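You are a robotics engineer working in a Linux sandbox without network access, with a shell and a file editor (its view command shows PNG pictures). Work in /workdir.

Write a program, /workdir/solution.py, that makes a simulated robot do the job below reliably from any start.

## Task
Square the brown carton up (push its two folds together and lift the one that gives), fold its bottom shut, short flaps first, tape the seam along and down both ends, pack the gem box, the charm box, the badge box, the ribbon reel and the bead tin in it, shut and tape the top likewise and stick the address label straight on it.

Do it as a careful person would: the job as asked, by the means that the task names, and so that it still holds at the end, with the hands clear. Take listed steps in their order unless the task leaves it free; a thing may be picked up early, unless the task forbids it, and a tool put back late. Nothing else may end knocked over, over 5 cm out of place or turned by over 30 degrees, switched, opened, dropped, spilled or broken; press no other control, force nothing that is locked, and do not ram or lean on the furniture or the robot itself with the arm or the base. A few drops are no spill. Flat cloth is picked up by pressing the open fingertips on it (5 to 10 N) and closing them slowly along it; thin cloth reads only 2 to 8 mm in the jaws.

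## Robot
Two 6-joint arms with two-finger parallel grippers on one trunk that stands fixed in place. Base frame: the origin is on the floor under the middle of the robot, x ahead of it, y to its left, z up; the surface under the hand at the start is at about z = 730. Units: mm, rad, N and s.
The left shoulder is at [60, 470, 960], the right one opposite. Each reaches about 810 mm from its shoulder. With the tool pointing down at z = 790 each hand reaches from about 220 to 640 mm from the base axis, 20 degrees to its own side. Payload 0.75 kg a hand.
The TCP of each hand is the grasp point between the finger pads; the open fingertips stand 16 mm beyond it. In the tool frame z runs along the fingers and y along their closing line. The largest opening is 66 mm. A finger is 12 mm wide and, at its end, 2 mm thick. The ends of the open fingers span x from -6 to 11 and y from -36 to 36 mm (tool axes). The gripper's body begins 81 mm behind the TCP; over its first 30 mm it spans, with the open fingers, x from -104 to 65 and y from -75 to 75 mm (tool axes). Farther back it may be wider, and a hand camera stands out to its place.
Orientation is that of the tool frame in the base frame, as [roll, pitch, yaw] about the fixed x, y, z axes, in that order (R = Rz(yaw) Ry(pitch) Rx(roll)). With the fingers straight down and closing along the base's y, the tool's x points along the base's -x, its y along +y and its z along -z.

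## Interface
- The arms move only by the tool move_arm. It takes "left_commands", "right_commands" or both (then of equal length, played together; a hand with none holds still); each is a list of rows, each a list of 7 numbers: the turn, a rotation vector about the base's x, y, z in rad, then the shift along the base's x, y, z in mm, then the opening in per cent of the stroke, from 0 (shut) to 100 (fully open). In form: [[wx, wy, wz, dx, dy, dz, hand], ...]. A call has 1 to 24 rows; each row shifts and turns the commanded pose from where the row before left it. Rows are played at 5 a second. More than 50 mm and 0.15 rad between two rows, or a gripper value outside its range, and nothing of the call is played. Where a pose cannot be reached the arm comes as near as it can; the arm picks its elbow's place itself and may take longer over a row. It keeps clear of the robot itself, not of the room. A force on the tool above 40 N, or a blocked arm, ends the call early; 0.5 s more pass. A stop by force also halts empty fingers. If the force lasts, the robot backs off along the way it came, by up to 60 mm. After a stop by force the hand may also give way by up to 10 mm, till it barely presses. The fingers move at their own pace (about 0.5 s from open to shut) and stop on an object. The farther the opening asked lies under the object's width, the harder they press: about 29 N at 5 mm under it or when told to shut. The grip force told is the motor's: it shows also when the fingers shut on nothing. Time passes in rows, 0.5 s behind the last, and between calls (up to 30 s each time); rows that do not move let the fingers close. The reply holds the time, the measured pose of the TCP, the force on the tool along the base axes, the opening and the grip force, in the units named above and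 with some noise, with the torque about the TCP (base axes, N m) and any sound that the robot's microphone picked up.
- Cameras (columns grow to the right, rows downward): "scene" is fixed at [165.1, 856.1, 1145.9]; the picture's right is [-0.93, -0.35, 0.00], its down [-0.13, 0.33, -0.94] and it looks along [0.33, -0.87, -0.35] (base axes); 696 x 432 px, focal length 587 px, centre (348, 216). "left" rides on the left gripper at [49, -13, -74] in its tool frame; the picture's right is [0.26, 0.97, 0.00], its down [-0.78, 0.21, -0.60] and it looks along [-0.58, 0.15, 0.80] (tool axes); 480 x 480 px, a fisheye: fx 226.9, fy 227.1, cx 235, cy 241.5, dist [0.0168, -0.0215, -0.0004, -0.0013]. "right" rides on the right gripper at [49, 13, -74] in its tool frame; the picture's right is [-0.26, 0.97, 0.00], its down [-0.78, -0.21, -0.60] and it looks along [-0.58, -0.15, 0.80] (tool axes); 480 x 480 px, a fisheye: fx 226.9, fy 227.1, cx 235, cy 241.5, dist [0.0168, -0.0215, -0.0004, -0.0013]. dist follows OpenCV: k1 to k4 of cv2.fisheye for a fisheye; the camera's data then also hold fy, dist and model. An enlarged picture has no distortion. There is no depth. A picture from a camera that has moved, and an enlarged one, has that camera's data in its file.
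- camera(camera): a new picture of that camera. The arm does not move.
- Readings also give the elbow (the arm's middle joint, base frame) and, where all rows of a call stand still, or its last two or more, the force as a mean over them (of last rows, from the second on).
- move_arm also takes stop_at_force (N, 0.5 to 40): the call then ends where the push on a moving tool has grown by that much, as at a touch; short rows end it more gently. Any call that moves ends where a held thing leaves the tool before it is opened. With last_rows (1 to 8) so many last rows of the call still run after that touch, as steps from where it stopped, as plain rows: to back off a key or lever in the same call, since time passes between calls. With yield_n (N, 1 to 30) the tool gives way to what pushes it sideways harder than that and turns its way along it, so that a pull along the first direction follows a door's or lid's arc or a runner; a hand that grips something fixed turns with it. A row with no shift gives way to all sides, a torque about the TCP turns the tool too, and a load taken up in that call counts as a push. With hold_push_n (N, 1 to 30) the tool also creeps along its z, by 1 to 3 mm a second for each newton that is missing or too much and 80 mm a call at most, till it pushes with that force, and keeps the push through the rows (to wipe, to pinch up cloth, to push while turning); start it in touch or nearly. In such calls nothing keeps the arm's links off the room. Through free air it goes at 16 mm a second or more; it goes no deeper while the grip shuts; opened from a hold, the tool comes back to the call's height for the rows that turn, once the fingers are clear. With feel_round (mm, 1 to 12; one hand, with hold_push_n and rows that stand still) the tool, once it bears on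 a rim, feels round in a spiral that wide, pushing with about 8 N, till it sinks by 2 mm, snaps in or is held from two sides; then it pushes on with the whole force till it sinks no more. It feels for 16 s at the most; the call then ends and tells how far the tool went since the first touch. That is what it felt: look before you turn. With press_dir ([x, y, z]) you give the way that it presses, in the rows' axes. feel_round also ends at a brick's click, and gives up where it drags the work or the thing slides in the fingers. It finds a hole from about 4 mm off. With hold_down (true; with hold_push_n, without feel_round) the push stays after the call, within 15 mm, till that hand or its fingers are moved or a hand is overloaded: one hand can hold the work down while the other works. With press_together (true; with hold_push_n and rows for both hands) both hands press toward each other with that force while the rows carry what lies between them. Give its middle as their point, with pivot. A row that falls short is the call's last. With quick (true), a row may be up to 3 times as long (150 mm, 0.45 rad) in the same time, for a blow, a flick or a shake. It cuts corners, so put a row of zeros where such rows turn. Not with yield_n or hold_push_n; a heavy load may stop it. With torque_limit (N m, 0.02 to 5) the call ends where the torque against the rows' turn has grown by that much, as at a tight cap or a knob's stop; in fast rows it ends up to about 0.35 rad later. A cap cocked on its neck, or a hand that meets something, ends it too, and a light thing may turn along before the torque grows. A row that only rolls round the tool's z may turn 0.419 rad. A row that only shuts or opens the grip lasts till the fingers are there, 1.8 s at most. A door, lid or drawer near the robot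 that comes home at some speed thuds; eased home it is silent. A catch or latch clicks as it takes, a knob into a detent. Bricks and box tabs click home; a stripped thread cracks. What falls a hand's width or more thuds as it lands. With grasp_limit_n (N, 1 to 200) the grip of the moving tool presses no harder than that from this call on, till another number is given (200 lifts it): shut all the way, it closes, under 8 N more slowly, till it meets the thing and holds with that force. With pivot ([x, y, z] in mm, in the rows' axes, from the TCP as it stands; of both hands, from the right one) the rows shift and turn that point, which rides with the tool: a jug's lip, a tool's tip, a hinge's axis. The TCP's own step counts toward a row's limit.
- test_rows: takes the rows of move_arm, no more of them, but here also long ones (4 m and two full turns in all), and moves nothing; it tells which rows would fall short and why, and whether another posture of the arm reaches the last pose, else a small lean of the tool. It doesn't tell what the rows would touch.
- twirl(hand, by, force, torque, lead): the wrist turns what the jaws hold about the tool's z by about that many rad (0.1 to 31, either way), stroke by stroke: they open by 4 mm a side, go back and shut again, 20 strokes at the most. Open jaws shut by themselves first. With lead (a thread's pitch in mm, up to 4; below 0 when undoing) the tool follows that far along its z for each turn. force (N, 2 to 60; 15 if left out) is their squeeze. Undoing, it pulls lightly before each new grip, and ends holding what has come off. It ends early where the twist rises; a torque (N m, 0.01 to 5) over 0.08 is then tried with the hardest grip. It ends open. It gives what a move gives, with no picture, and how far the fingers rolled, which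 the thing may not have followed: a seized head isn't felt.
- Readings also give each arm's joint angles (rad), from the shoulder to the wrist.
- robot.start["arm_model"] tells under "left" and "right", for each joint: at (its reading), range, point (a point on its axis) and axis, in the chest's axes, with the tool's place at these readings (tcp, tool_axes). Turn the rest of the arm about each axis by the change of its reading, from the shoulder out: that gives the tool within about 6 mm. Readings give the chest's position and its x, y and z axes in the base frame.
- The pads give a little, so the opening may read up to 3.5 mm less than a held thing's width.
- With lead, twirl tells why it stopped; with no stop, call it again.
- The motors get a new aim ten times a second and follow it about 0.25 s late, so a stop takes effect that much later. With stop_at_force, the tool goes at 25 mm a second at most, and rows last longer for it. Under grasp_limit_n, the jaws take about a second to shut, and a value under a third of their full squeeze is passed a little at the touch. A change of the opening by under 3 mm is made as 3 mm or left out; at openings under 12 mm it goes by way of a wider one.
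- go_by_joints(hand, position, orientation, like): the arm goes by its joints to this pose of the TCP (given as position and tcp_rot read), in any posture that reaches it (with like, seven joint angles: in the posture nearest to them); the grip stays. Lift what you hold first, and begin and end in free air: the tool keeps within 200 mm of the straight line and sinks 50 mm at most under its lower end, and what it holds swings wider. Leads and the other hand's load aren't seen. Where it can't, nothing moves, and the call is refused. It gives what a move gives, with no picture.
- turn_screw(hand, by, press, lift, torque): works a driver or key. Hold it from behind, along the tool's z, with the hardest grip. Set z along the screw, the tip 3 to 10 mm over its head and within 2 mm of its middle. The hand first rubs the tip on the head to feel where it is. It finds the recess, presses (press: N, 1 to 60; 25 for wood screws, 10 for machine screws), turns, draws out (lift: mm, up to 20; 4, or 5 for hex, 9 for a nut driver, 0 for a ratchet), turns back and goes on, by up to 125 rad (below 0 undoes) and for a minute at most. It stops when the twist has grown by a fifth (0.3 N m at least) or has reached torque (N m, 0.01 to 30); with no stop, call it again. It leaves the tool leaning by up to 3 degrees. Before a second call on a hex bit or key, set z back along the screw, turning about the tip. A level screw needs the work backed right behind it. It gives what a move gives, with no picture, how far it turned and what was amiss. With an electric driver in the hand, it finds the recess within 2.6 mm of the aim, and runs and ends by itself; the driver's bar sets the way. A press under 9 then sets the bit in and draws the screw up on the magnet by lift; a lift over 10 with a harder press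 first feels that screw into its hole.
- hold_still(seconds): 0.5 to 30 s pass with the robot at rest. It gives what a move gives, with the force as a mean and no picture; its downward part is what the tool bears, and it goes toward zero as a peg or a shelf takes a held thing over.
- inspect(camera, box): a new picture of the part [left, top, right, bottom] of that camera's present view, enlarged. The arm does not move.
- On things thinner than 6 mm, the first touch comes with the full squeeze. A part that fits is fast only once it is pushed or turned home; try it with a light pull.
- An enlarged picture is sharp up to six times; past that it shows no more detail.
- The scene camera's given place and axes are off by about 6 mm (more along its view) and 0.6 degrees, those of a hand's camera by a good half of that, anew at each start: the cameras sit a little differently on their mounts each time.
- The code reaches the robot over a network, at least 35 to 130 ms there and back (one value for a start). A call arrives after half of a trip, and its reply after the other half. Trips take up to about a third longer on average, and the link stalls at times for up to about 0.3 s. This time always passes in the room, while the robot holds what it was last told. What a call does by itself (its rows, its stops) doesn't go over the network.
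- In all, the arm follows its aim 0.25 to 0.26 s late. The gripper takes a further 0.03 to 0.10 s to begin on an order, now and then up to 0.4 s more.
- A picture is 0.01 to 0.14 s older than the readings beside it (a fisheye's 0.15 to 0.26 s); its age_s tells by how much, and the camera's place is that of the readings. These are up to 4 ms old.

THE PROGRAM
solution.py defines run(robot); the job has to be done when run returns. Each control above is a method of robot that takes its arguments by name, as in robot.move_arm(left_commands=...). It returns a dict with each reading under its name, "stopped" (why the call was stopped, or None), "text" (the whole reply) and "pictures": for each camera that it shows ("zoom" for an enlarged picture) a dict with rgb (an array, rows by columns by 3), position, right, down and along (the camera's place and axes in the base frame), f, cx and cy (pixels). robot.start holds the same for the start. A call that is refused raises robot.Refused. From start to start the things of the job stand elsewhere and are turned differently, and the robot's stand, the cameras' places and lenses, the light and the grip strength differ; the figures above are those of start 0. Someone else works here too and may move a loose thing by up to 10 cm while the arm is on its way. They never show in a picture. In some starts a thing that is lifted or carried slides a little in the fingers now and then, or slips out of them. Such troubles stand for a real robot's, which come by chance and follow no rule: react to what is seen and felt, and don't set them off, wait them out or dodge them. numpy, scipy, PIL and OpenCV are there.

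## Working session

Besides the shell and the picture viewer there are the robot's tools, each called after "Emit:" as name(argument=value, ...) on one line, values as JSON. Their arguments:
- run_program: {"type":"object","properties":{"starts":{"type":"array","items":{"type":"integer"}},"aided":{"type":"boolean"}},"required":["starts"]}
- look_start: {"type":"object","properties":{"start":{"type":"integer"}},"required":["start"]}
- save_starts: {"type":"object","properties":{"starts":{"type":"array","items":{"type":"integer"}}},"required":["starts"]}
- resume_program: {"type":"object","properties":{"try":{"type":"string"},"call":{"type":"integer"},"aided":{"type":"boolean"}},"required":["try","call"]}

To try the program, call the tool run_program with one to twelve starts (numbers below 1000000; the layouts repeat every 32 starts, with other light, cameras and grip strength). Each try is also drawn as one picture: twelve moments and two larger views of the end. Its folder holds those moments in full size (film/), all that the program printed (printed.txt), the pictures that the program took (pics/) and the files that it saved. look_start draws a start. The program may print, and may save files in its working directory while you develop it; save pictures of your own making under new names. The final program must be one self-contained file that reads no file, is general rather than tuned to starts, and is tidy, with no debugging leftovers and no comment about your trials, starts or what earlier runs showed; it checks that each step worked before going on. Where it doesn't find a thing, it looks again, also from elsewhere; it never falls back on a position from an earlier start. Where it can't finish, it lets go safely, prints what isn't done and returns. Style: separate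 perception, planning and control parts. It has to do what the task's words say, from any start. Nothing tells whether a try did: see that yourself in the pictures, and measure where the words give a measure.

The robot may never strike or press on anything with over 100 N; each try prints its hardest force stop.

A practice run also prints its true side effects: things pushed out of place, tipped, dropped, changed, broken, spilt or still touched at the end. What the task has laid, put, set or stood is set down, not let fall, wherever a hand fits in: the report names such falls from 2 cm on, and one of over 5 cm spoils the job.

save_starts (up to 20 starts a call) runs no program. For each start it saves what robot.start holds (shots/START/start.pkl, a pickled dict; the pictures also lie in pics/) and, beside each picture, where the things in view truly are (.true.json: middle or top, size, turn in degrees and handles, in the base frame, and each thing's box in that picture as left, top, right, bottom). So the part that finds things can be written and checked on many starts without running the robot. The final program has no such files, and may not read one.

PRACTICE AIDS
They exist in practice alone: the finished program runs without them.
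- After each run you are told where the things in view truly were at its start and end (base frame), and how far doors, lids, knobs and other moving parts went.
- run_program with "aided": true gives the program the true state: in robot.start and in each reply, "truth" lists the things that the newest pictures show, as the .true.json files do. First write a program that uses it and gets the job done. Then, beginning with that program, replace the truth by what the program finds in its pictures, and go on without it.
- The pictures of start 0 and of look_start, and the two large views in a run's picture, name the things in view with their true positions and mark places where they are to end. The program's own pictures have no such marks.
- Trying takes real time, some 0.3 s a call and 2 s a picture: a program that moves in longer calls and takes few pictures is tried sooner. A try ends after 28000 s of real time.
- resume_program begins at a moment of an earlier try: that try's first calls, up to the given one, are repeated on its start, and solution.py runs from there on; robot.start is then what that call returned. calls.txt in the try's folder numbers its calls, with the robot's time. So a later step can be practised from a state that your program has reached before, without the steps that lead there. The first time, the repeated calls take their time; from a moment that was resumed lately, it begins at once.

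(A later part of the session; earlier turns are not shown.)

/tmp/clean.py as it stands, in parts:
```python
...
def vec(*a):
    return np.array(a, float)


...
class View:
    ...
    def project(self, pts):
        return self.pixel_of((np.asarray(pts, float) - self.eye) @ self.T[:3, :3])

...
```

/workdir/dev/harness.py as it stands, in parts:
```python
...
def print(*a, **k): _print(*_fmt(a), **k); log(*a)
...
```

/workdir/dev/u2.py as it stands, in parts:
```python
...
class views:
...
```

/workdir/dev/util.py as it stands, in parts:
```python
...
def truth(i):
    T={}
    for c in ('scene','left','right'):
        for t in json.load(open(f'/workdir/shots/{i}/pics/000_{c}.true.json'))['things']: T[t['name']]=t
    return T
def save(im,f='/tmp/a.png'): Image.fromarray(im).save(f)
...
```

```bash
cd /workdir; cat dev/harness.py dev/u2.py dev/vs.py dev/ed.py
```

```text
# ================================================================ DEVELOPMENT ONLY
import pickle as _pk, sys as _sys, glob as _glob, traceback as _tb, os as _os, time as _time
np.set_printoptions(precision=1, suppress=True, linewidth=200, legacy='1.25')
_NAMES = {'carton': 'brown carton', 'tape gun': 'red tape gun'}
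_print = print
_lf = open('log.txt', 'w')
def _fmt(a): return [round(float(x), 2) if isinstance(x, float) else x for x in a]
def log(*a): _print('[%d]' % _G['log'].n, *_fmt(a), file=_lf, flush=True)
def print(*a, **k): _print(*_fmt(a), **k); log(*a)
note = print
def _trace(e): return '[%d] ' % _G['log'].n + ' '.join('%s:%d' % (f.name, f.lineno) for f in _tb.extract_tb(e.__traceback__)[1:] if f.name not in ('_play', 'g'))
_STEPNAMES = 'survey square stand tape turn pack tape2 label'.split()
class _Log:
    def __init__(self, robot):
        self._r = robot; self.Refused = robot.Refused; self.start = robot.start; self.n = 0; self.truth = {}; self.fresh = {}; self.last = robot.start
        self._f = open('log.pkl', 'wb'); self._put('start', {}, robot.start)
    def _put(self, name, kw, r):
        d = {k: v for k, v in r.items() if k != 'pictures'}
        d['pictures'] = {c: {k: v for k, v in p.items() if k != 'rgb'} for c, p in r.get('pictures', {}).items()}
        _pk.dump((self.n, name, kw, d), self._f); self._f.flush()
        if r.get('pictures'):
            self.fresh = {t['name']: t for t in r.get('truth', [])}; self.truth.update(self.fresh)
    def __getattr__(self, name):
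        f = getattr(self._r, name)
        def g(**kw):
            r = f(**kw); self.n += 1; self._put(name, kw, r)
            if r['stopped'] or 'out of reach' in r['text']: print('   [%d] STOP' % self.n, (r['stopped'] or [l for l in r['text'].split('\n') if 'reach' in l][0]).split('; the commanded')[0][:130], _where())
            for l in r['text'].split('\n'):
                if l.startswith('heard'): (log if set(l[7:].replace(',', ' ').split()) <= {'rip', 'snap'} else print)('   [%d]' % self.n, l, _where()[-30:])
            return r
        return g
def _where(): return '<' + ' '.join('%s:%d' % (f.name, f.lineno) for f in _tb.extract_stack() if f.name in _JOBFUNS and f.name != 'persist')[-70:] + '>'
_JOBFUNS = {n for n, f in list(globals().items()) if callable(f) and hasattr(f, '__code__') and f.__code__.co_varnames[:1] == ('crew',)} | {'go', 'touch', 'settle'}
_G = {}
def _flaps(T): return ' '.join('%s=%.0f' % (''.join(w[0] for w in n.split()[2:]).upper(), t['now']) for n, t in sorted(T.items()) if 'now' in t and n.startswith('brown'))
_sighted = sighted
def sighted(thing, views, world, anywhere=True):
    ok = _sighted(thing, views, world, anywhere); log = _G['log']; T = log.truth
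    if len(views) > 20 and ok: return ok
    if not ok: globals()['log']('NOT SEEN', thing.name); return ok
    t = T.get(_NAMES.get(thing.name, thing.name)); m = thing.match; extra = ''
    if t and thing.name == 'carton':
        c = thing.parts(thing.x)['brown']; extra = 'err %s %.1f | %s' % (min((s.T[:3, 3] - t['centre'] for s in c[::3]), key=np.linalg.norm), wrap(thing.x[2] - t['yaw'], 90), _flaps(T))
    elif t: extra = 'err %s %.1f' % (thing.x[:2] - t['centre'][:2], wrap(thing.x[2] - t['yaw'], 90))
    globals()['log'](thing.name, np.round(thing.x).astype(int), '%.2f' % m.share, extra)
    return ok
def _zoom(p, half=150):
    v = View(_G['log'].start['pictures']['scene'] if 'scene' in _G['log'].start.get('pictures', {}) else _G['log'].camera(camera='scene')['pictures']['scene']); c = v.project(p); r = half * v.f[0] / np.linalg.norm(v.eye - p)
    return _G['log'].inspect(camera='scene', box=[int(max(0, c[0] - r)), int(max(0, c[1] - r)), int(min(696, c[0] + r)), int(min(432, c[1] + r))])
def _tr(tag=''):
    log = _G['log']; log.camera(camera='scene'); c = log.fresh.get('brown carton', {}); globals()['log'](tag, c.get('centre'), c.get('yaw'), c.get('tilt'), _flaps(log.fresh))
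_TG = False
def _tg(K, held, path):
    if not _TG or (path[-1][0] < 100 and path[-1][0] != -124): return
    log = _G['log']; arm = _G['crew'].arm['right']; log.camera(camera='scene'); T = log.fresh; g = T.get('red tape gun'); c = T.get('brown carton')
    if g and c:
        G = arm.at @ held
        globals()['log']('      TG gun', (np.array(g['centre']) - G[:3, 3]) @ K[:3, :3], {k: v for k, v in g.items() if k in ('yaw', 'tilt')}, 'lean %.0f' % (90 - np.degrees(np.arcsin(-G[2, 0]))), 'carton', apply(inv(K), c['centre']), c['yaw'], c.get('tilt'))
class _Pick(_pk.Pickler):
    def persistent_id(self, o):
        if isinstance(o, _Log): return 'log'
        if isinstance(o, type) and o.__name__ in globals() and globals()[o.__name__] is o and o.__module__ == Crew.__module__: return o.__name__
class _Unpick(_pk.Unpickler):
    def persistent_load(self, n): return _G['log'] if n == 'log' else globals()[n]
def _key(r): return '%.0f_%.0f_%.0f' % (r['left_position'][0] // 1, r['right_position'][1] // 1, r['t'] // 1)
def run(robot):
    log = _G['log'] = _Log(robot); first = 0
    if robot.start['t'] > 5:
        best = None
        for f in _glob.glob('/workdir/runs/*/state_*.key'):
            t, *p = map(float, open(f).read().split()); d = abs(t - robot.start['t']) / 20 + np.abs(np.r_[robot.start['left_position'], robot.start['right_position']] - p).max()
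            if best is None or (round(d, 1), -_os.path.getmtime(f)) < best[0]: best = ((round(d, 1), -_os.path.getmtime(f)), f)
        first, log.n, crew = _Unpick(open(best[1][:-4] + '.pkl', 'rb')).load(); crew.reply = robot.start; name = best[1].split('state_')[1][:-4]; first = _STEPNAMES.index({'packspot': 'turn', 'topspot': 'pack'}.get(name, name)) + 1
        c = crew.world.carton
        if len(c.x) == 9: c.x = np.r_[c.x, c.__dict__.pop('rise', 0) or 0]; crew.world.gun.home = None
        print('resumed', best[1][14:], best[0][0])
    else: crew = Crew(log)
    _G['crew'] = crew; open('src.py', 'w').write(open('solution.py').read()) if _os.path.exists('solution.py') else None
    try:
        for k, (_, *step) in list(enumerate(STEPS))[first:]:
            name = _STEPNAMES[k]; t0 = _time.process_time(); persist(crew, *step); crew.wait(0.5); r = crew.reply; crew.reply = {a: b for a, b in r.items() if a != 'pictures'}
            _Pick(open('state_%s.pkl' % name, 'wb')).dump((k + 1, log.n, crew)); open('state_%s.key' % name, 'w').write(' '.join(map(str, [r['t'], *r['left_position'], *r['right_position']])))
            print('== %s %d (cpu %.0f)' % (name, log.n, _time.process_time() - t0), np.round(crew.world.carton.x[[0, 1, 2, 4]]).astype(int))
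            if name == 'survey':
                w = crew.world; print('   table %.1f E %.0f' % (w.table, w.edge), 'gun', w.gun.x[:2], 'label', w.label.x[:3], 'shares', vec(*[t.match.share for t in w.loose]) * 10)
            if name == _STOP: break
    except (Stuck, robot.Refused) as e:
        print('FAILED', repr(e))
    except Exception as e:
        print('CRASH', repr(e), _trace(e))
    finally:
        import resource; globals()['log']('rss', resource.getrusage(resource.RUSAGE_SELF).ru_maxrss // 1024)
import time,json,glob,pickle,os,sys
for _f in sorted(glob.glob('/workdir/src/[a-y]_*.py')): exec(compile(open(_f).read(),_f,'exec'))
exec('\n'.join(open('/workdir/dev/util.py').read().split('\n')[2:]).replace('def ortho','def ortho0').replace('def grid','def tile'))
np.set_printoptions(precision=2,suppress=True,linewidth=200)
def loadviews(run,name='survey'):
    ds,extra=pickle.load(open(f'/workdir/runs/{run}/{name}.pkl','rb')); out=[]
    for d in ds:
        v=View.__new__(View); v.__dict__.update(d); v.tints={}; out.append(v)
    return out,extra
def calibrated(run):
    f=f'/tmp/cal2_{run}.pkl'; V,T=loadviews(run)
    if not os.path.exists(f): pickle.dump(calibrate(V),open(f,'wb'))
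    c,marks,n=pickle.load(open(f,'rb')); T['marks']=marks
    for v in V: v.on_tool=c[v.side][1]; v.tool=chain(v.side,v.q+c[v.side][0])[0]; v.T=v.tool@v.on_tool
    for s in SIDE:
        W=[v for v in V if v.side==s]; w=table_white(W)
        for v in W: v.white=w
    return V,T,c
def overlay(v,parts,crop=None,s=3,step=4,base=None):
    im=cv2.resize(v.rgb if base is None else np.dstack([(np.clip(v.tint(base),0,1)*255).astype(np.uint8)]*3),None,fx=s,fy=s,interpolation=cv2.INTER_CUBIC); A=[]
    for col,so in parts.items():
        k,own,n=outline(v,so,step)
        if not len(k): continue
        px=(v.project(placed(so,k,own))+0.5)*s-0.5; A.append(px)
        for p in px: cv2.circle(im,tuple(np.round(p).astype(int).tolist()),1,(0,255,0),-1)
    if crop and A:
        A=np.vstack(A); c=((A.min(0)+A.max(0))/2).astype(int); c=np.clip(c,crop//2,480*s-crop//2); im=im[c[1]-crop//2:c[1]+crop//2,c[0]-crop//2:c[0]+crop//2]
    return im
class _Unp(pickle.Unpickler):
    def persistent_load(self,n): return None if n=='log' else globals()[n]
    def find_class(self,m,n): return globals()[n] if n in globals() and not m.startswith(('numpy','scipy','builtins')) else super().find_class(m,n)
def state(run,step): return _Unp(open(f'/workdir/runs/{run}/state_{step}.pkl','rb')).load()[2]
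def anystate(run):
    f=sorted(glob.glob(f'/workdir/runs/{run}/state_*.pkl')) or sorted(glob.glob('/workdir/runs/*_%s/state_*.pkl'%run.split('_')[1]))[-1:]
    return _Unp(open(f[0],'rb')).load()[2]
class views:
    def __init__(self,run):
        self.c=anystate(run); self.f=picfiles(run); self.L={}; last={}
        for n,name,kw,r in readlog(run):
            last={**last,**r}
            if name=='camera' and kw['camera'] in SIDE and n in self.f: self.L[n]=(kw,last)
    def __iter__(self): return iter(self.L)
    def __getitem__(self,n):
        kw,r=self.L[n]; side=kw['camera']; self.c.reply=r; arm=self.c.arm[side]; p=dict(r['pictures'][side]); p['rgb']=np.array(Image.open(self.f[n]).convert('RGB'))
        v=View(p); v.side,v.q,v.opening=side,arm.q,arm.width; arm.place(v); v.screens=[self.c.world.aisle]+hand_solids(self.c.arm[other(side)].at); v.truth={t['name']:t for t in r.get('truth',[])}; return v
from u2 import *
V=views(sys.argv[1]); ns=[int(a) for a in sys.argv[3:]] or list(V)
ims=[]
for n in ns:
    k=min(V,key=lambda m:abs(m-n)); im=V[k].rgb.copy(); cv2.putText(im,str(k),(5,20),0,0.7,(255,255,0),2); ims.append(im)
save(tile(ims,int(sys.argv[2])))
def sub(p,a,b,n=1):
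    p='/workdir/src/'+p; s=open(p).read(); assert s.count(a)>=1,('missing',a); assert n==0 or s.count(a)==n,('count',s.count(a),a); open(p,'w').write(s.replace(a,b))
def between(p,a,b,new):
    p='/workdir/src/'+p; s=open(p).read(); i=s.index(a); j=s.index(b,i+1) if b else len(s); open(p,'w').write(s[:i]+new+s[j:])
```

```bash
cd /workdir/runs; for r in 093_start29 093_start23 093_start15; do echo == $r; grep -n "== pack" $r/log.txt; awk '/== turn/{f=1} f' $r/log.txt | head -75 | cut -c1-200; done
```

```text
== 093_start29
124:[560] == pack 560 (cpu 4) [392  42 143  87]
[379] == turn 379 (cpu 1) [418 -30  69  89]
[379] spot [390  45 142  90  39  23  62]
[379] carry left 53.21
[394] carton [392  44 143 731  87   0  -1   1   2  47] 0.86 err [ 4.3 -2.3  1.2] 0.0 | BBF=90 BTF=0 BW=88 FBF=90 FTF=1 LBF=90 LTF=0 LW=92 RBF=90 RTF=-0 RW=92
[400] gem box [423 322  -2 728] 1.00 err [ 9.  -4.5] -0.8
[404] gem box [424 323  -2 730] 1.00 err [ 9.6 -4.4] -0.8
[410] pick gem box 20.8 48.3 [0.5 0.7 1. ]
[414]    held [-0.3  0.2  1.3  0.2  0.3  0.2] 1.0
[417] carton [390  46 143 731  88   0  -2   1   2  47] 0.86 err [ 4.2 -1.8  0.8] 0.0 | BBF=90 BTF=0 BW=88 FBF=90 FTF=1 LBF=90 LTF=0 LW=92 RBF=90 RTF=-0 RW=92
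[423]    down [-2.5  0.2 -1. ]
[427] gem box [417  49  54 737] 0.95 err [ 3.5 -3.3] -0.5
[427]    in gem b 7 True [ 5.7  2.  -1.7]
[433] charm box [360 420  22 731] 1.00 err [ 9.  -3.5] -0.6
[437] charm box [361 421  22 730] 0.97 err [ 9.7 -3. ] -0.9
[443] pick charm box 26.78 47.9 [-0.5  1.9 -1.7]
[449]    held [-1.9  0.4 -0.2 -2.2  0.8  0.1] 0.97
[452] carton [390  46 143 731  89   0  -3   1   2  47] 0.85 err [ 5.2 -2.8 -0.4] -0.1 | BBF=90 BTF=0 BW=88 FBF=90 FTF=1 LBF=90 LTF=0 LW=92 RBF=90 RTF=-0 RW=92
[455]    down [-0.5  0.7 -2.6]
[459] charm box [ 348   29 -123  738] 0.64 err [ 3.5 -8.1] 0.1
[459]    in charm 7 True [-1.7  1.5  0.3]
[467] badge box [338 240 190 731] 0.84 err [ 6.6 -5.1] -0.4
[471] badge box [336 240 189 729] 1.00 err [ 4.6 -5.4] -0.7
[476] pick badge box 21.15 45.2 [ 1.2  0.3 -1.3]
[480]    held [  2.2   1.9   7.1 -13.5   1.6   4.1] 0.54
[483] carton [390  47 143 730  88   0  -4   1   1  47] 0.85 err [ 5.7 -2.7 -0.6] 0.1 | BBF=90 BTF=0 BW=88 FBF=90 FTF=1 LBF=90 LTF=0 LW=92 RBF=90 RTF=-0 RW=92
[488]    down [-0.1 -0.   2.1]
[492] badge box [ 370   37 -129  767] 0.90 err [ 3.4 -6.1] 0.4
[492]    in badge 8 True [ 2.1 -7.3 -1. ]
[498] ribbon reel [567 429  -3 731] 1.00 err [ 8.8 -5.5] 26.3
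[502] ribbon reel [565 429  -3 733] 1.00 err [ 7.  -5.8] 26.0
[508] pick ribbon reel 30.27 50.3 [2.8 0.8 0.8]
[513]    held [ 0.3 -0.3  0.5  0.5  0.4 -0.1] 1.0
[516] carton [392  45 143 730  87   5  -3   1   2  47] 0.90 err [ 6.  -3.3  0.4] 0.3 | BBF=90 BTF=0 BW=88 FBF=90 FTF=1 LBF=90 LTF=0 LW=92 RBF=90 RTF=-0 RW=92
[522]    down [ 0.3 -3.   0.1]
[526] ribbon reel [398  91  62 738] 1.00 err [ 5.7 -5.9] 36.3
[526]    in ribbo 7 True [-2.8  1.5  0. ]
[532] bead tin [469 449   0 732] 0.95 err [ 8.9 -5.2] -28.6
[536] bead tin [469 448   0 732] 1.00 err [ 9.3 -5.5] -29.2
[542] pick bead tin 22.16 52.0 [-0.3 -0.5 -0.7]
[546]    held [-1.2  0.1  0.2 -0.  -0.2  0.1] 1.0
[549] carton [392  42 143 730  87   8  -3   0   2  47] 0.93 err [ 5.1 -2.7 -0.7] -0.0 | BBF=90 BTF=0 BW=88 FBF=90 FTF=1 LBF=90 LTF=0 LW=92 RBF=90 RTF=-0 RW=92
[555]    down [ 1.2 -0.7  3.1]
[559] bead tin [423  71  51 767] 0.85 err [ 4.4 -5. ] 36.8
[559]    in bead  9 True [-1.4  0.2  1.4]
[560] == pack 560 (cpu 4) [392  42 143  87]
[566] carton [391  42 143 732  87   8  -2   1   1  47] 0.87 err [ 4.2 -3.3  0.5] -0.0 | BBF=90 BTF=0 BW=88 FBF=90 FTF=1 LBF=90 LTF=0 LW=92 RBF=90 RTF=-0 RW=92
[566] spot [415 -60 144  92  23  16  57  31  60  24  21  63]
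[566] carry right 33.65
[581] carton [414 -58 145 731  87   6  -1   1   1  47] 0.78 err [ 3.8 -3.7 -0.3] -0.2 | BBF=90 BTF=0 BW=88 FBF=90 FTF=1 LBF=90 LTF=0 LW=92 RBF=90 RTF=-0 RW=92
[590]    short [ 3.4  5.3 -0.5] [-7.2  2.4  0.6]
[593]    pinch [50.0, 19.4]
[595] a short flap does not go in; backing off
[595]      at [595] shut_carton:2245 fold_short_flaps:2096
[610] carton [405 -58 140 731  87  85  85   1   1  47] 0.84 err [ 2.6 -3.3  1.1] -1.0 | BBF=90 BTF=0 BW=88 FBF=90 FTF=1 LBF=90 LTF=93 LW=92 RBF=90 RTF=70 RW=92
[617]    short [ 1.1 -5.3 -4. ] [ 4.   2.4 -4.9]
[619]    [619] STOP stopped in row 1 (right hand): the held thing left the tool <shut_carton:2245 fold_short_flaps:2088>
[621]    pinch [51.0, 18.0]
[623] a short flap does not go in; backing off
[623]      at [623] shut_carton:2245 fold_short_flaps:2096
[637] carton [399 -56 140 731  88  85  85  -2   0  47] 0.86 err [ 3.1 -4.   0.9] -0.4 | BBF=90 BTF=-1 BW=88 FBF=90 FTF=-2 LBF=90 LTF=94 LW=92 RBF=90 RTF=71 RW=92
[644]    short [ 0.8 -4.  -3.3] [ 4.8  2.4 -3.9]
[646]    [646] STOP stopped in row 1 (right hand): the held thing left the tool <shut_carton:2245 fold_short_flaps:2088>
[648]    pinch [51.7, 17.7]
[650] a short flap does not go in; backing off
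[650]      at [650] shut_carton:2245 fold_short_flaps:2096
[664] carton [395 -54 139 731  88  85  85  -1  -1  47] 0.86 err [ 3.5 -4.1  0.8] -0.5 | BBF=90 BTF=-1 BW=88 FBF=90 FTF=-1 LBF=90 LTF=95 LW=92 RBF=90 RTF=71 RW=92
[671]    short [-0.1 -4.5 -2.7] [ 4.9  2.1 -4.3]
[674]    pinch [52.0, 17.7]
[676] a short flap does not go in; backing off
[676]      at [676] shut_carton:2245 fold_short_flaps:2096
[682] FAILED Stuck('a short flap does not go in')
[682] rss 446
== 093_start23
115:[512] == pack 512 (cpu 20) [328 -18 112  86]
[327] == turn 327 (cpu 1) [424 -28  70  88]
[327] spot [330 -15 112  34  21  23  45  21]
[327] carry left 34.1
[345] carton [328 -18 113 729  87   1  -5   1   1  47] 0.81 err [ 0.8  3.1 -0.9] 0.6 | BBF=90 BTF=1 BW=88 FBF=90 FTF=1 LBF=90 LTF=1 LW=92 RBF=90 RTF=-0 RW=92
[351] gem box [380 191  27 728] 0.96 err [0.5 2.6] 0.2
[355] gem box [377 190  27 727] 0.99 err [-2.   2.3] -0.0
[361] pick gem box 26.72 48.3 [-1.   0.9  0.4]
[366]    held [0.6 0.1 0.4 0.2 0.2 0.7] 1.0
[369] carton [329 -17 112 729  88  -1  -1   1   2  47] 0.96 err [ 1.8  5.  -0.9] -0.0 | BBF=90 BTF=1 BW=88 FBF=90 FTF=1 LBF=90 LTF=1 LW=92 RBF=90 RTF=-0 RW=92
[375]    down [ 0.7 -1.5  7.2]
[379] gem box [355 -31  22 735] 0.92 err [1.8 4.7] -0.2
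[379]    in gem b 7 True [ 1.6  1.5 -2. ]
[385] charm box [323 294 110 729] 0.99 err [0.1 1.9] 0.4
[389] charm box [322 296 111 728] 0.97 err [-1.3  3.9] 1.3
[395] pick charm box 23.06 48.3 [ 0.7 -2.1  0.1]
[400]    held [-2.4  0.2  1.7 -3.  -0.3  0.6] 0.98
[403] carton [329 -17 112 729  88  -1   0   1   3  47] 0.92 err [ 1.5  4.5 -0.9] 0.0 | BBF=90 BTF=1 BW=88 FBF=90 FTF=1 LBF=90 LTF=1 LW=92 RBF=90 RTF=-0 RW=92
[409]    down [ 0.7 -1.7  0.5]
[413] charm box [ 282  -13 -153  737] 0.85 err [-3.6 -0.7] 2.0
[413]    in charm 8 True [-3.6  3.1  0.3]
[419] badge box [431 329  57 728] 0.92 err [-1.2  4.5] 0.1
[423] badge box [431 331  57 728] 0.91 err [-0.8  5.6] 0.1
[429] pick badge box 52.5 43.3 [-2.5  0.6 -1.6]
[435]    held [-1.7  0.3  0.2 -1.4  0.3  0.1] 1.0
[438] carton [328 -16 112 729  88  -1   0   2   3  47] 0.92 err [ 1.5  5.1 -1. ] -0.0 | BBF=90 BTF=1 BW=88 FBF=90 FTF=1 LBF=90 LTF=1 LW=92 RBF=90 RTF=-0 RW=92
[441]    down [0.5 0.8 0.2]
[445] badge box [ 300  -18 -157  766] 0.98 err [-1.6  2.3] 1.5
[445]    in badge 11 True [ 1.2 -0.5 -0.3]
[453] ribbon reel [574 306  -1 728] 1.00 err [-0.7  5.6] -42.5
[457] ribbon reel [572 306  -2 729] 1.00 err [-2.9  5.7] -44.2
[462] pick ribbon reel 22.82 50.5 [-1.2  1.7 -0.7]
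[467]    held [-2.2 -0.2  0.8  1.3  0.1 -0.1] 1.0
[470] carton [328 -17 112 729  86  -2  -1   2   4  47] 0.91 err [ 2.2  1.9 -1. ] 0.2 | BBF=90 BTF=1 BW=88 FBF=90 FTF=1 LBF=90 LTF=1 LW=92 RBF=90 RTF=-0 RW=92
[476]    down [ 0.1 -0.5  0.6]
[480] ribbon reel [356  20  27 736] 1.00 err [0.8 2.4] 36.4
[480]    in ribbo 7 True [-1.2  2.4 -0.2]
[486] bead tin [537 218  -1 729] 1.00 err [-1.   5.3] 5.4
[490] bead tin [537 218   0 729] 0.97 err [-1.2  5.2] 5.8
[494] pick bead tin 29.21 52.1 [ 0.7 -2.1  0.6]
[498]    held [ 0.6  0.1  1.   0.7  0.2 -0.1] 1.0
[501] carton [328 -18 112 729  86  -2   0   2   4  47] 0.93 err [ 2.2  1.  -1. ] 0.2 | BBF=90 BTF=1 BW=88 FBF=90 FTF=1 LBF=90 LTF=1 LW=92 RBF=90 RTF=-0 RW=92
[507]    down [-0.3 -0.8  0.4]
[511] bead tin [369  -9  23 767] 0.73 err [0.6 3.4] -22.5
[511]    in bead  9 True [-0.6  1.1  2.2]
[512] == pack 512 (cpu 20) [328 -18 112  86]
[518] carton [329 -18 112 729  86  -2   0   1   2  47] 0.88 err [ 2.6  1.2 -0.9] 0.3 | BBF=90 BTF=1 BW=88 FBF=90 FTF=1 LBF=90 LTF=1 LW=92 RBF=90 RTF=-0 RW=92
[518] spot [425 -60 144 106  39  20  24  36  58  22  22  59]
[518] carry right 35.83
[533] carton [423 -59 145 728  87  -2  -1   2   2  47] 0.91 err [ 3.4  3.6 -1.6] 0.7 | BBF=90 BTF=1 BW=88 FBF=90 FTF=1 LBF=90 LTF=1 LW=92 RBF=90 RTF=-0 RW=92
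[542]    short [2.6 4.2 0.4] [-5.   2.6  0.1]
[544]    [544] STOP stopped in row 1 (right hand): the held thing left the tool <shut_carton:2245 fold_short_flaps:2088>
[546]    pinch [49.0, 17.1]
[548] a short flap does not go in; backing off
[548]      at [548] shut_carton:2245 fold_short_flaps:2096
[564] carton [416 -60 142 728  88  85  85   2   1  47] 0.79 err [ 2.2  3.5 -1.6] 0.0 | BBF=90 BTF=1 BW=88 FBF=90 FTF=1 LBF=90 LTF=70 LW=92 RBF=90 RTF=91 RW=92
[570]    short [-0.7 -4.7 -2.4] [ 3.1  1.3 -4.4]
[572]    [572] STOP stopped in row 1 (right hand): the held thing left the tool <shut_carton:2245 fold_short_flaps:2088>
[574]    pinch [51.7, 17.1]
[576] a short flap does not go in; backing off
[576]      at [576] shut_carton:2245 fold_short_flaps:2096
[591] carton [410 -58 141 729  88  85  86  -1   0  47] 0.76 err [ 0.9  4.1 -0.8] 0.5 | BBF=90 BTF=-1 BW=88 FBF=90 FTF=-0 LBF=90 LTF=71 LW=92 RBF=90 RTF=91 RW=92
[598]    short [-1.3 -4.5 -1.9] [ 4.2  1.  -3.6]
[600]    [600] STOP stopped in row 1 (right hand): the held thing left the tool <shut_carton:2245 fold_short_flaps:2088>
[602]    pinch [54.7, 16.7]
[604] a short flap does not go in; backing off
[604]      at [604] shut_carton:2245 fold_short_flaps:2096
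[618] carton [401 -53 143 729  88  85  86  -1   0  47] 0.78 err [ 1.4  3.8 -0.9] 0.6 | BBF=90 BTF=-1 BW=88 FBF=90 FTF=-1 LBF=90 LTF=71 LW=92 RBF=90 RTF=91 RW=92
[625]    short [-0.5 -3.6 -3.3] [ 4.1  1.1 -5.2]
[627]    [627] STOP stopped in row 1 (right hand): the held thing left the tool <shut_carton:2245 fold_short_flaps:2088>
[629]    pinch [51.3, 17.9]
[631] a short flap does not go in; backing off
[631]      at [631] shut_carton:2245 fold_short_flaps:2096
[639] FAILED Stuck('a short flap does not go in')
[639] rss 438
== 093_start15
173:[750] == pack 750 (cpu 148) [404  40 131  89]
[546] == turn 546 (cpu 1) [440   2  70  89]
[546] spot [450 -15 120 146  29  21]
[546] carry left 14.02
[561] carton [452 -14 120 730  88   1   0   1   4  47] 0.91 err [10.1 -0.6  0.3] -0.3 | BBF=90 BTF=0 BW=89 FBF=90 FTF=1 LBF=90 LTF=0 LW=91 RBF=90 RTF=-0 RW=91
[567] gem box [323 148 162 728] 0.95 err [8.5 0.3] 0.3
[570] gem box [323 148 162 727] 0.99 err [9.2 0.4] 0.1
[574] gem box [324 149 162 727] 0.99 err [9.8 0.8] 0.0
[580] pick gem box 21.86 49.4 [ 0.5 -0.6 -1.4]
[581] spot [405  45 135 101  48  21  55]
[581] carry right 35.48
[599] carton [405  50 135 729  89   2   0   1   2  47] 0.91 err [ 9.2  2.9 -0.6] -0.1 | BBF=90 BTF=1 BW=89 FBF=90 FTF=1 LBF=90 LTF=0 LW=91 RBF=90 RTF=-0 RW=91
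[603]    held [-0.2 -0.3 -1.8  0.3 -2.1  0.6] 0.96
[606] carton [405  51 135 729  90   1   0   1   3  47] 0.91 err [ 8.7  4.5 -0.8] -0.4 | BBF=90 BTF=1 BW=89 FBF=90 FTF=1 LBF=90 LTF=0 LW=91 RBF=90 RTF=-0 RW=91
[612]    down [-0.5  0.6  0.6]
[616] gem box [433  50  42 736] 0.98 err [7.3 2.8] -0.6
[616]    in gem b 5 True [ 4.1  1.1 -0.3]
[622] charm box [304 337  89 731] 0.94 err [8.  2.1] 0.4
[626] charm box [304 338  89 729] 0.97 err [7.6 3. ] 0.2
[632] pick charm box 29.51 48.1 [-0.2  1.  -2.8]
[637]    held [-0.4  0.3 -2.5 -2.2  0.4  0.7] 0.98
[640] carton [405  51 135 729  90   1   0   1   3  47] 0.89 err [ 8.7  4.2 -1. ] -0.3 | BBF=90 BTF=1 BW=89 FBF=90 FTF=1 LBF=90 LTF=0 LW=91 RBF=90 RTF=-0 RW=91
[644]    down [-1.   1.1 -4.4]
[648] charm box [ 360   42 -133  737] 0.70 err [ 6.2 -3. ] -0.4
[648]    in charm 9 True [-0.   0.5  0.2]
[654] badge box [395 371 137 728] 0.96 err [9.6 0.7] -0.3
[658] badge box [391 373 137 728] 0.99 err [5.5 2.6] 0.5
[664] pick badge box 29.54 43.3 [ 0.8 -1.   0.1]
[669]    held [-1.1  0.3  0.1 -0.9  0.7  0.5] 0.92
[672] carton [406  51 135 729  90   1  -1   1   3  47] 0.88 err [ 9.3  4.  -1.1] -0.5 | BBF=90 BTF=1 BW=89 FBF=90 FTF=1 LBF=90 LTF=0 LW=91 RBF=90 RTF=-0 RW=91
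[678]    down [ 0.7 -1.7  1.3]
[682] badge box [ 381   36 -135  765] 0.77 err [ 6.2 -1.2] 0.5
[682]    in badge 11 True [-1.9  1.2 -1.2]
[688] ribbon reel [529 328  -4 730] 1.00 err [8.  0.7] 6.9
[692] ribbon reel [527 328  -4 731] 1.00 err [6.3 1. ] 7.3
[697] pick ribbon reel 32.18 50.4 [-0.3 -0.   0.2]
[702]    held [-0.9 -0.2  1.3  0.8  0.3 -0.1] 1.0
[705] carton [406  50 135 729  90   1  -3   0   2  47] 0.95 err [ 9.4  3.5 -1.2] 0.3 | BBF=90 BTF=1 BW=89 FBF=90 FTF=1 LBF=90 LTF=0 LW=91 RBF=90 RTF=-0 RW=91
[709]    down [ 1.8  1.6 -0.3]
[713] ribbon reel [419 100  55 736] 1.00 err [9.2 0.7] 2.4
[713]    in ribbo 8 True [-0.8 -2.3 -0.2]
[719] bead tin [445 220   0 730] 1.00 err [8.1 1.5] 28.7
[723] bead tin [443 222  -2 731] 0.97 err [6.  2.8] 27.4
[729] pick bead tin 22.05 51.9 [-1.3 -2.   0.3]
[736]    held [-1.3  0.2  3.5  0.6 -0.1  0.1] 1.0
[739] carton [404  40 131 729  89   0  -3   0   3  47] 0.96 err [10.9  2.3 -1.3] -0.1 | BBF=90 BTF=1 BW=89 FBF=90 FTF=2 LBF=90 LTF=0 LW=91 RBF=90 RTF=-0 RW=91
[745]    down [-0.5 -0.3  1.9]
[749] bead tin [438  62  36 766] 0.76 err [5.7 3. ] 41.2
[749]    in bead  9 True [0.7 2.2 1.9]
[750] == pack 750 (cpu 148) [404  40 131  89]
[758] carton [403  39 131 730  88   1  -1   1   3  47] 0.83 err [10.7 -0.   0.4] -0.4 | BBF=90 BTF=1 BW=89 FBF=90 FTF=2 LBF=90 LTF=0 LW=91 RBF=90 RTF=-0 RW=91
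[758] spot [425 -60 144  98  60  21  22  36  57  22  23  59]
[758] carry right 29.61
[773] carton [424 -61 145 730  88   0  -1   1   4  47] 0.82 err [10.2  0.6  0. ] -0.3 | BBF=90 BTF=1 BW=89 FBF=90 FTF=1 LBF=90 LTF=0 LW=91 RBF=90 RTF=-0 RW=91
[782]    short [ 3.3  3.3 -1.1] [-4.8  2.   2.1]
[785]    pinch [19.6, 19.8]
[795] carton [422 -65 143 730  89  85  85   1   3  47] 0.72 err [ 9. -0. -0.] -0.4 | BBF=90 BTF=1 BW=89 FBF=90 FTF=1 LBF=90 LTF=85 LW=91 RBF=90 RTF=85 RW=91
[800]    near [ 1.1  2.  -2.6]
[801]    near [ 1.3  0.9 -1.3]
[802]    near [0.9 0.  0.7]
[803]    near [ 0.7 -1.3  2.5]
[804]    near [ 0.5 -1.   3.4]
[817] hold [3.  0.5 1.9]
[825] carton [423 -69 144 730  89  90  90  88  90  47] 0.90 err [ 8.7  1.1 -0.5] -0.4 | BBF=90 BTF=90 BW=89 FBF=90 FTF=90 LBF=90 LTF=90 LW=91 RBF=90 RTF=90 RW=91
[828] tape gun [ 472 -387    1  728] 0.95 err [ 9.2 -0.2] -0.4
[833] tape gun [ 472 -387    0  729] 0.91 err [8.8 0.2] -0.7
[838] gun width 21.9
[842]    gun 0.94 [-2.7 -0.8  3.6]
[844]    roll (-140, -48, 0) [-1.1  0.2  3.6]
[847]    [847] heard: rip, snap, rip ut_carton:2249 tape_seam:2196>
[847]    roll (-124, -48, 0) [14.7 -5.  -4.1]
[848]       TG gun [4.3 6.  4.1] {'yaw': -34.0, 'tilt': 90} lean 1 carton [  5.1 -69.9   0.5] -36.0 90
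[849]    [849] heard: snap, rip, rip ut_carton:2249 tape_seam:2197>
[849]    roll (-124, -12, 2) [15.7 -1.  -7.8]
[850]       TG gun [3.8 6.  4.5] {'yaw': -38.0, 'tilt': 89} lean 2 carton [  5.1 -69.9   0.5] -36.0 90
[851]    roll (-100, 24, 22) [-1.2 -2.  -2.4]
```

```bash
cd /workdir/dev; cat > /tmp/v1.py <<'E'
from u2 import *
ims=[]
for run,ns in (('093_start29',(559,578,581,610)),('093_start23',(511,530,533,564))):
    V=views(run)
    for n in ns:
        k=min(V,key=lambda m:abs(m-n)); v=V[k]; c=v.project(vec(415,-58,780) if n not in (559,511) else vec(392,42,780) if n==559 else vec(328,-18,780))
        c=np.clip(c.astype(int),110,370); im=cv2.resize(v.rgb[c[1]-110:c[1]+110,c[0]-110:c[0]+110],None,fx=2,fy=2,interpolation=cv2.INTER_CUBIC); cv2.putText(im,str(k),(5,20),0,0.7,(255,255,0),2); ims.append(im)
        if n in (581,533,559,511): print(run,k,{a:(t['centre'],t.get('yaw'),t.get('tilt')) for a,t in v.truth.items() if any(w in a for w in ('gem','charm','badge','reel','tin')) or a=='brown carton'})
save(tile(ims,4))
E
PYTHONPATH=. python3 /tmp/v1.py
```

```text
Traceback (most recent call last):
  File "/tmp/v1.py", line 1, in <module>
    from u2 import *
  File "/workdir/dev/u2.py", line 2, in <module>
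    for _f in sorted(glob.glob('/workdir/src/[a-y]_*.py')): exec(compile(open(_f).read(),_f,'exec'))
                                                            ~~~~^^^^^^^^^^^^^^^^^^^^^^^^^^^^^^^^^^^^
  File "/workdir/src/a_kin.py", line 7, in <module>
    import cv2
ModuleNotFoundError: No module named 'cv2'
```

View /tmp/a.png

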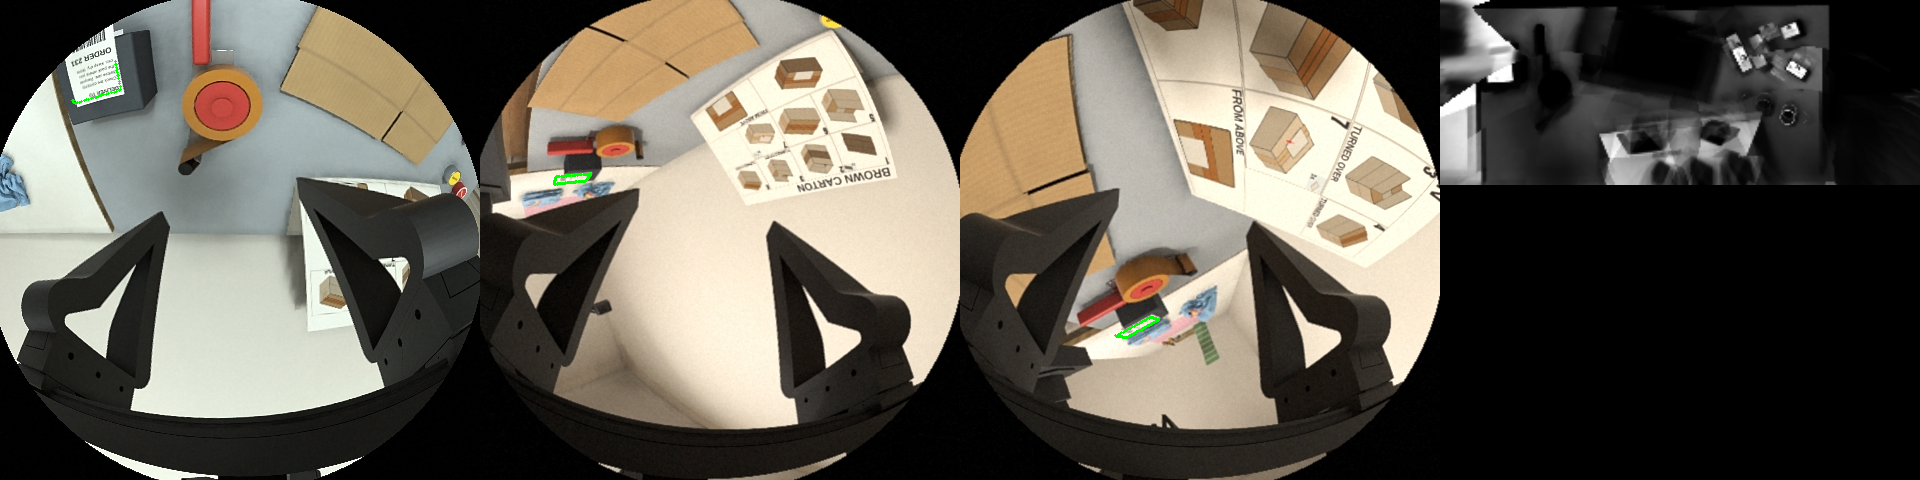

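```bash
cd /workdir/dev; echo $PYTHONPATH; cp /tmp/v1.py v1.py; python3 v1.py
```

```text
093_start29 559 {'brown carton': ([338.0, -14.0, 778.0], 143.0, 90), 'gem box': ([420.0, 45.0, 750.0], -127.0, 6), 'charm box': ([342.0, 30.0, 751.0], 57.0, 6), 'badge box': ([342.0, 88.0, 760.0], -42.0, 90), 'ribbon reel': ([392.0, 97.0, 750.0], -154.0, 7), 'bead tin': ([419.0, 76.0, 777.0], -76.0, 2)}
093_start29 581 {'brown carton': ([363.0, -115.0, 778.0], 145.0, 90), 'gem box': ([443.0, -53.0, 750.0], -125.0, 6), 'charm box': ([366.0, -70.0, 751.0], 59.0, 6), 'badge box': ([364.0, -13.0, 760.0], -40.0, 90), 'ribbon reel': ([413.0, -2.0, 750.0], -152.0, 7), 'bead tin': ([442.0, -22.0, 777.0], -74.0, 2)}
093_start23 511 {'brown carton': ([399.0, 5.0, 777.0], -68.0, 90), 'gem box': ([354.0, -39.0, 750.0], -157.0, 6), 'charm box': ([277.0, -15.0, 751.0], -156.0, 5), 'badge box': ([310.0, 34.0, 760.0], 103.0, 90), 'ribbon reel': ([355.0, 18.0, 751.0], 81.0, 4), 'bead tin': ([368.0, -12.0, 777.0], 135.0, 1)}
093_start23 533 {'brown carton': ([467.0, -2.0, 777.0], -36.0, 90), 'gem box': ([453.0, -63.0, 750.0], -125.0, 6), 'charm box': ([375.0, -84.0, 751.0], -124.0, 5), 'badge box': ([377.0, -25.0, 760.0], 135.0, 90), 'ribbon reel': ([422.0, -14.0, 750.0], 113.0, 6), 'bead tin': ([450.0, -32.0, 777.0], 167.0, 1)}
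```

View /tmp/a.png

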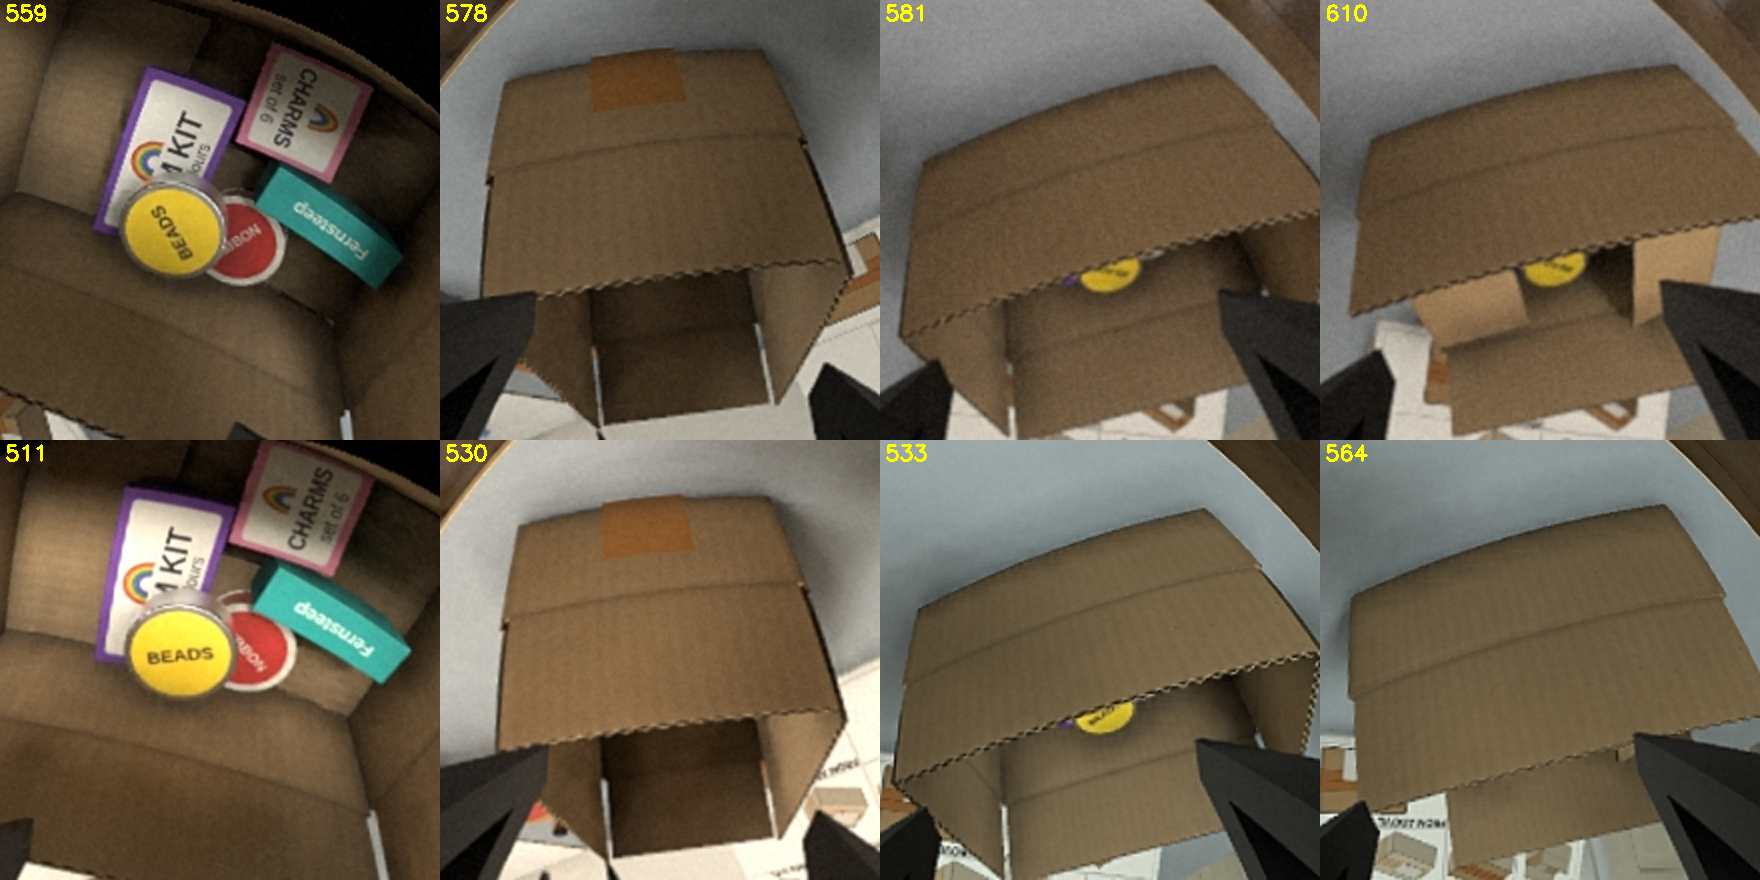

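```bash
cd /workdir/dev; cat > v1.py <<'E'
from u2 import *
ims=[]
for run,ns,c0 in (('093_start29',(492,516,526,549),(392,42,780)),('093_start23',(445,470,480,501),(328,-18,780)),('093_start15',(682,713,739,749),(405,45,780))):
    V=views(run)
    for n in ns:
        k=min(V,key=lambda m:abs(m-n)); v=V[k]; c=v.project(vec(*c0))
        c=np.clip(c.astype(int),110,370); im=cv2.resize(v.rgb[c[1]-110:c[1]+110,c[0]-110:c[0]+110],None,fx=2,fy=2,interpolation=cv2.INTER_CUBIC); cv2.putText(im,str(k),(5,20),0,0.7,(255,255,0),2); ims.append(im)
        print(run,k,{a:(t['centre'],t.get('yaw'),t.get('tilt')) for a,t in v.truth.items() if any(w in a for w in ('badge',))})
save(tile(ims,4))
E
python3 v1.py
```

```text
093_start29 492 {'badge box': ([367.0, 43.0, 778.0], 51.0, 5)}
093_start29 516 {'badge box': ([367.0, 43.0, 778.0], 51.0, 5)}
093_start29 526 {'badge box': ([342.0, 88.0, 760.0], -42.0, 90)}
093_start29 549 {'badge box': ([342.0, 88.0, 760.0], -42.0, 90)}
093_start23 445 {'badge box': ([302.0, -20.0, 777.0], -158.0, 5)}
093_start23 470 {'badge box': ([302.0, -20.0, 777.0], -158.0, 5)}
093_start23 480 {'badge box': ([310.0, 34.0, 760.0], 103.0, 90)}
093_start23 501 {'badge box': ([310.0, 34.0, 760.0], 103.0, 90)}
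093_start15 682 {'badge box': ([375.0, 37.0, 777.0], 45.0, 5)}
093_start15 713 {'badge box': ([375.0, 37.0, 777.0], 46.0, 5)}
093_start15 739 {'badge box': ([372.0, 29.0, 777.0], 42.0, 5)}
093_start15 749 {'badge box': ([372.0, 29.0, 777.0], 42.0, 5)}
```

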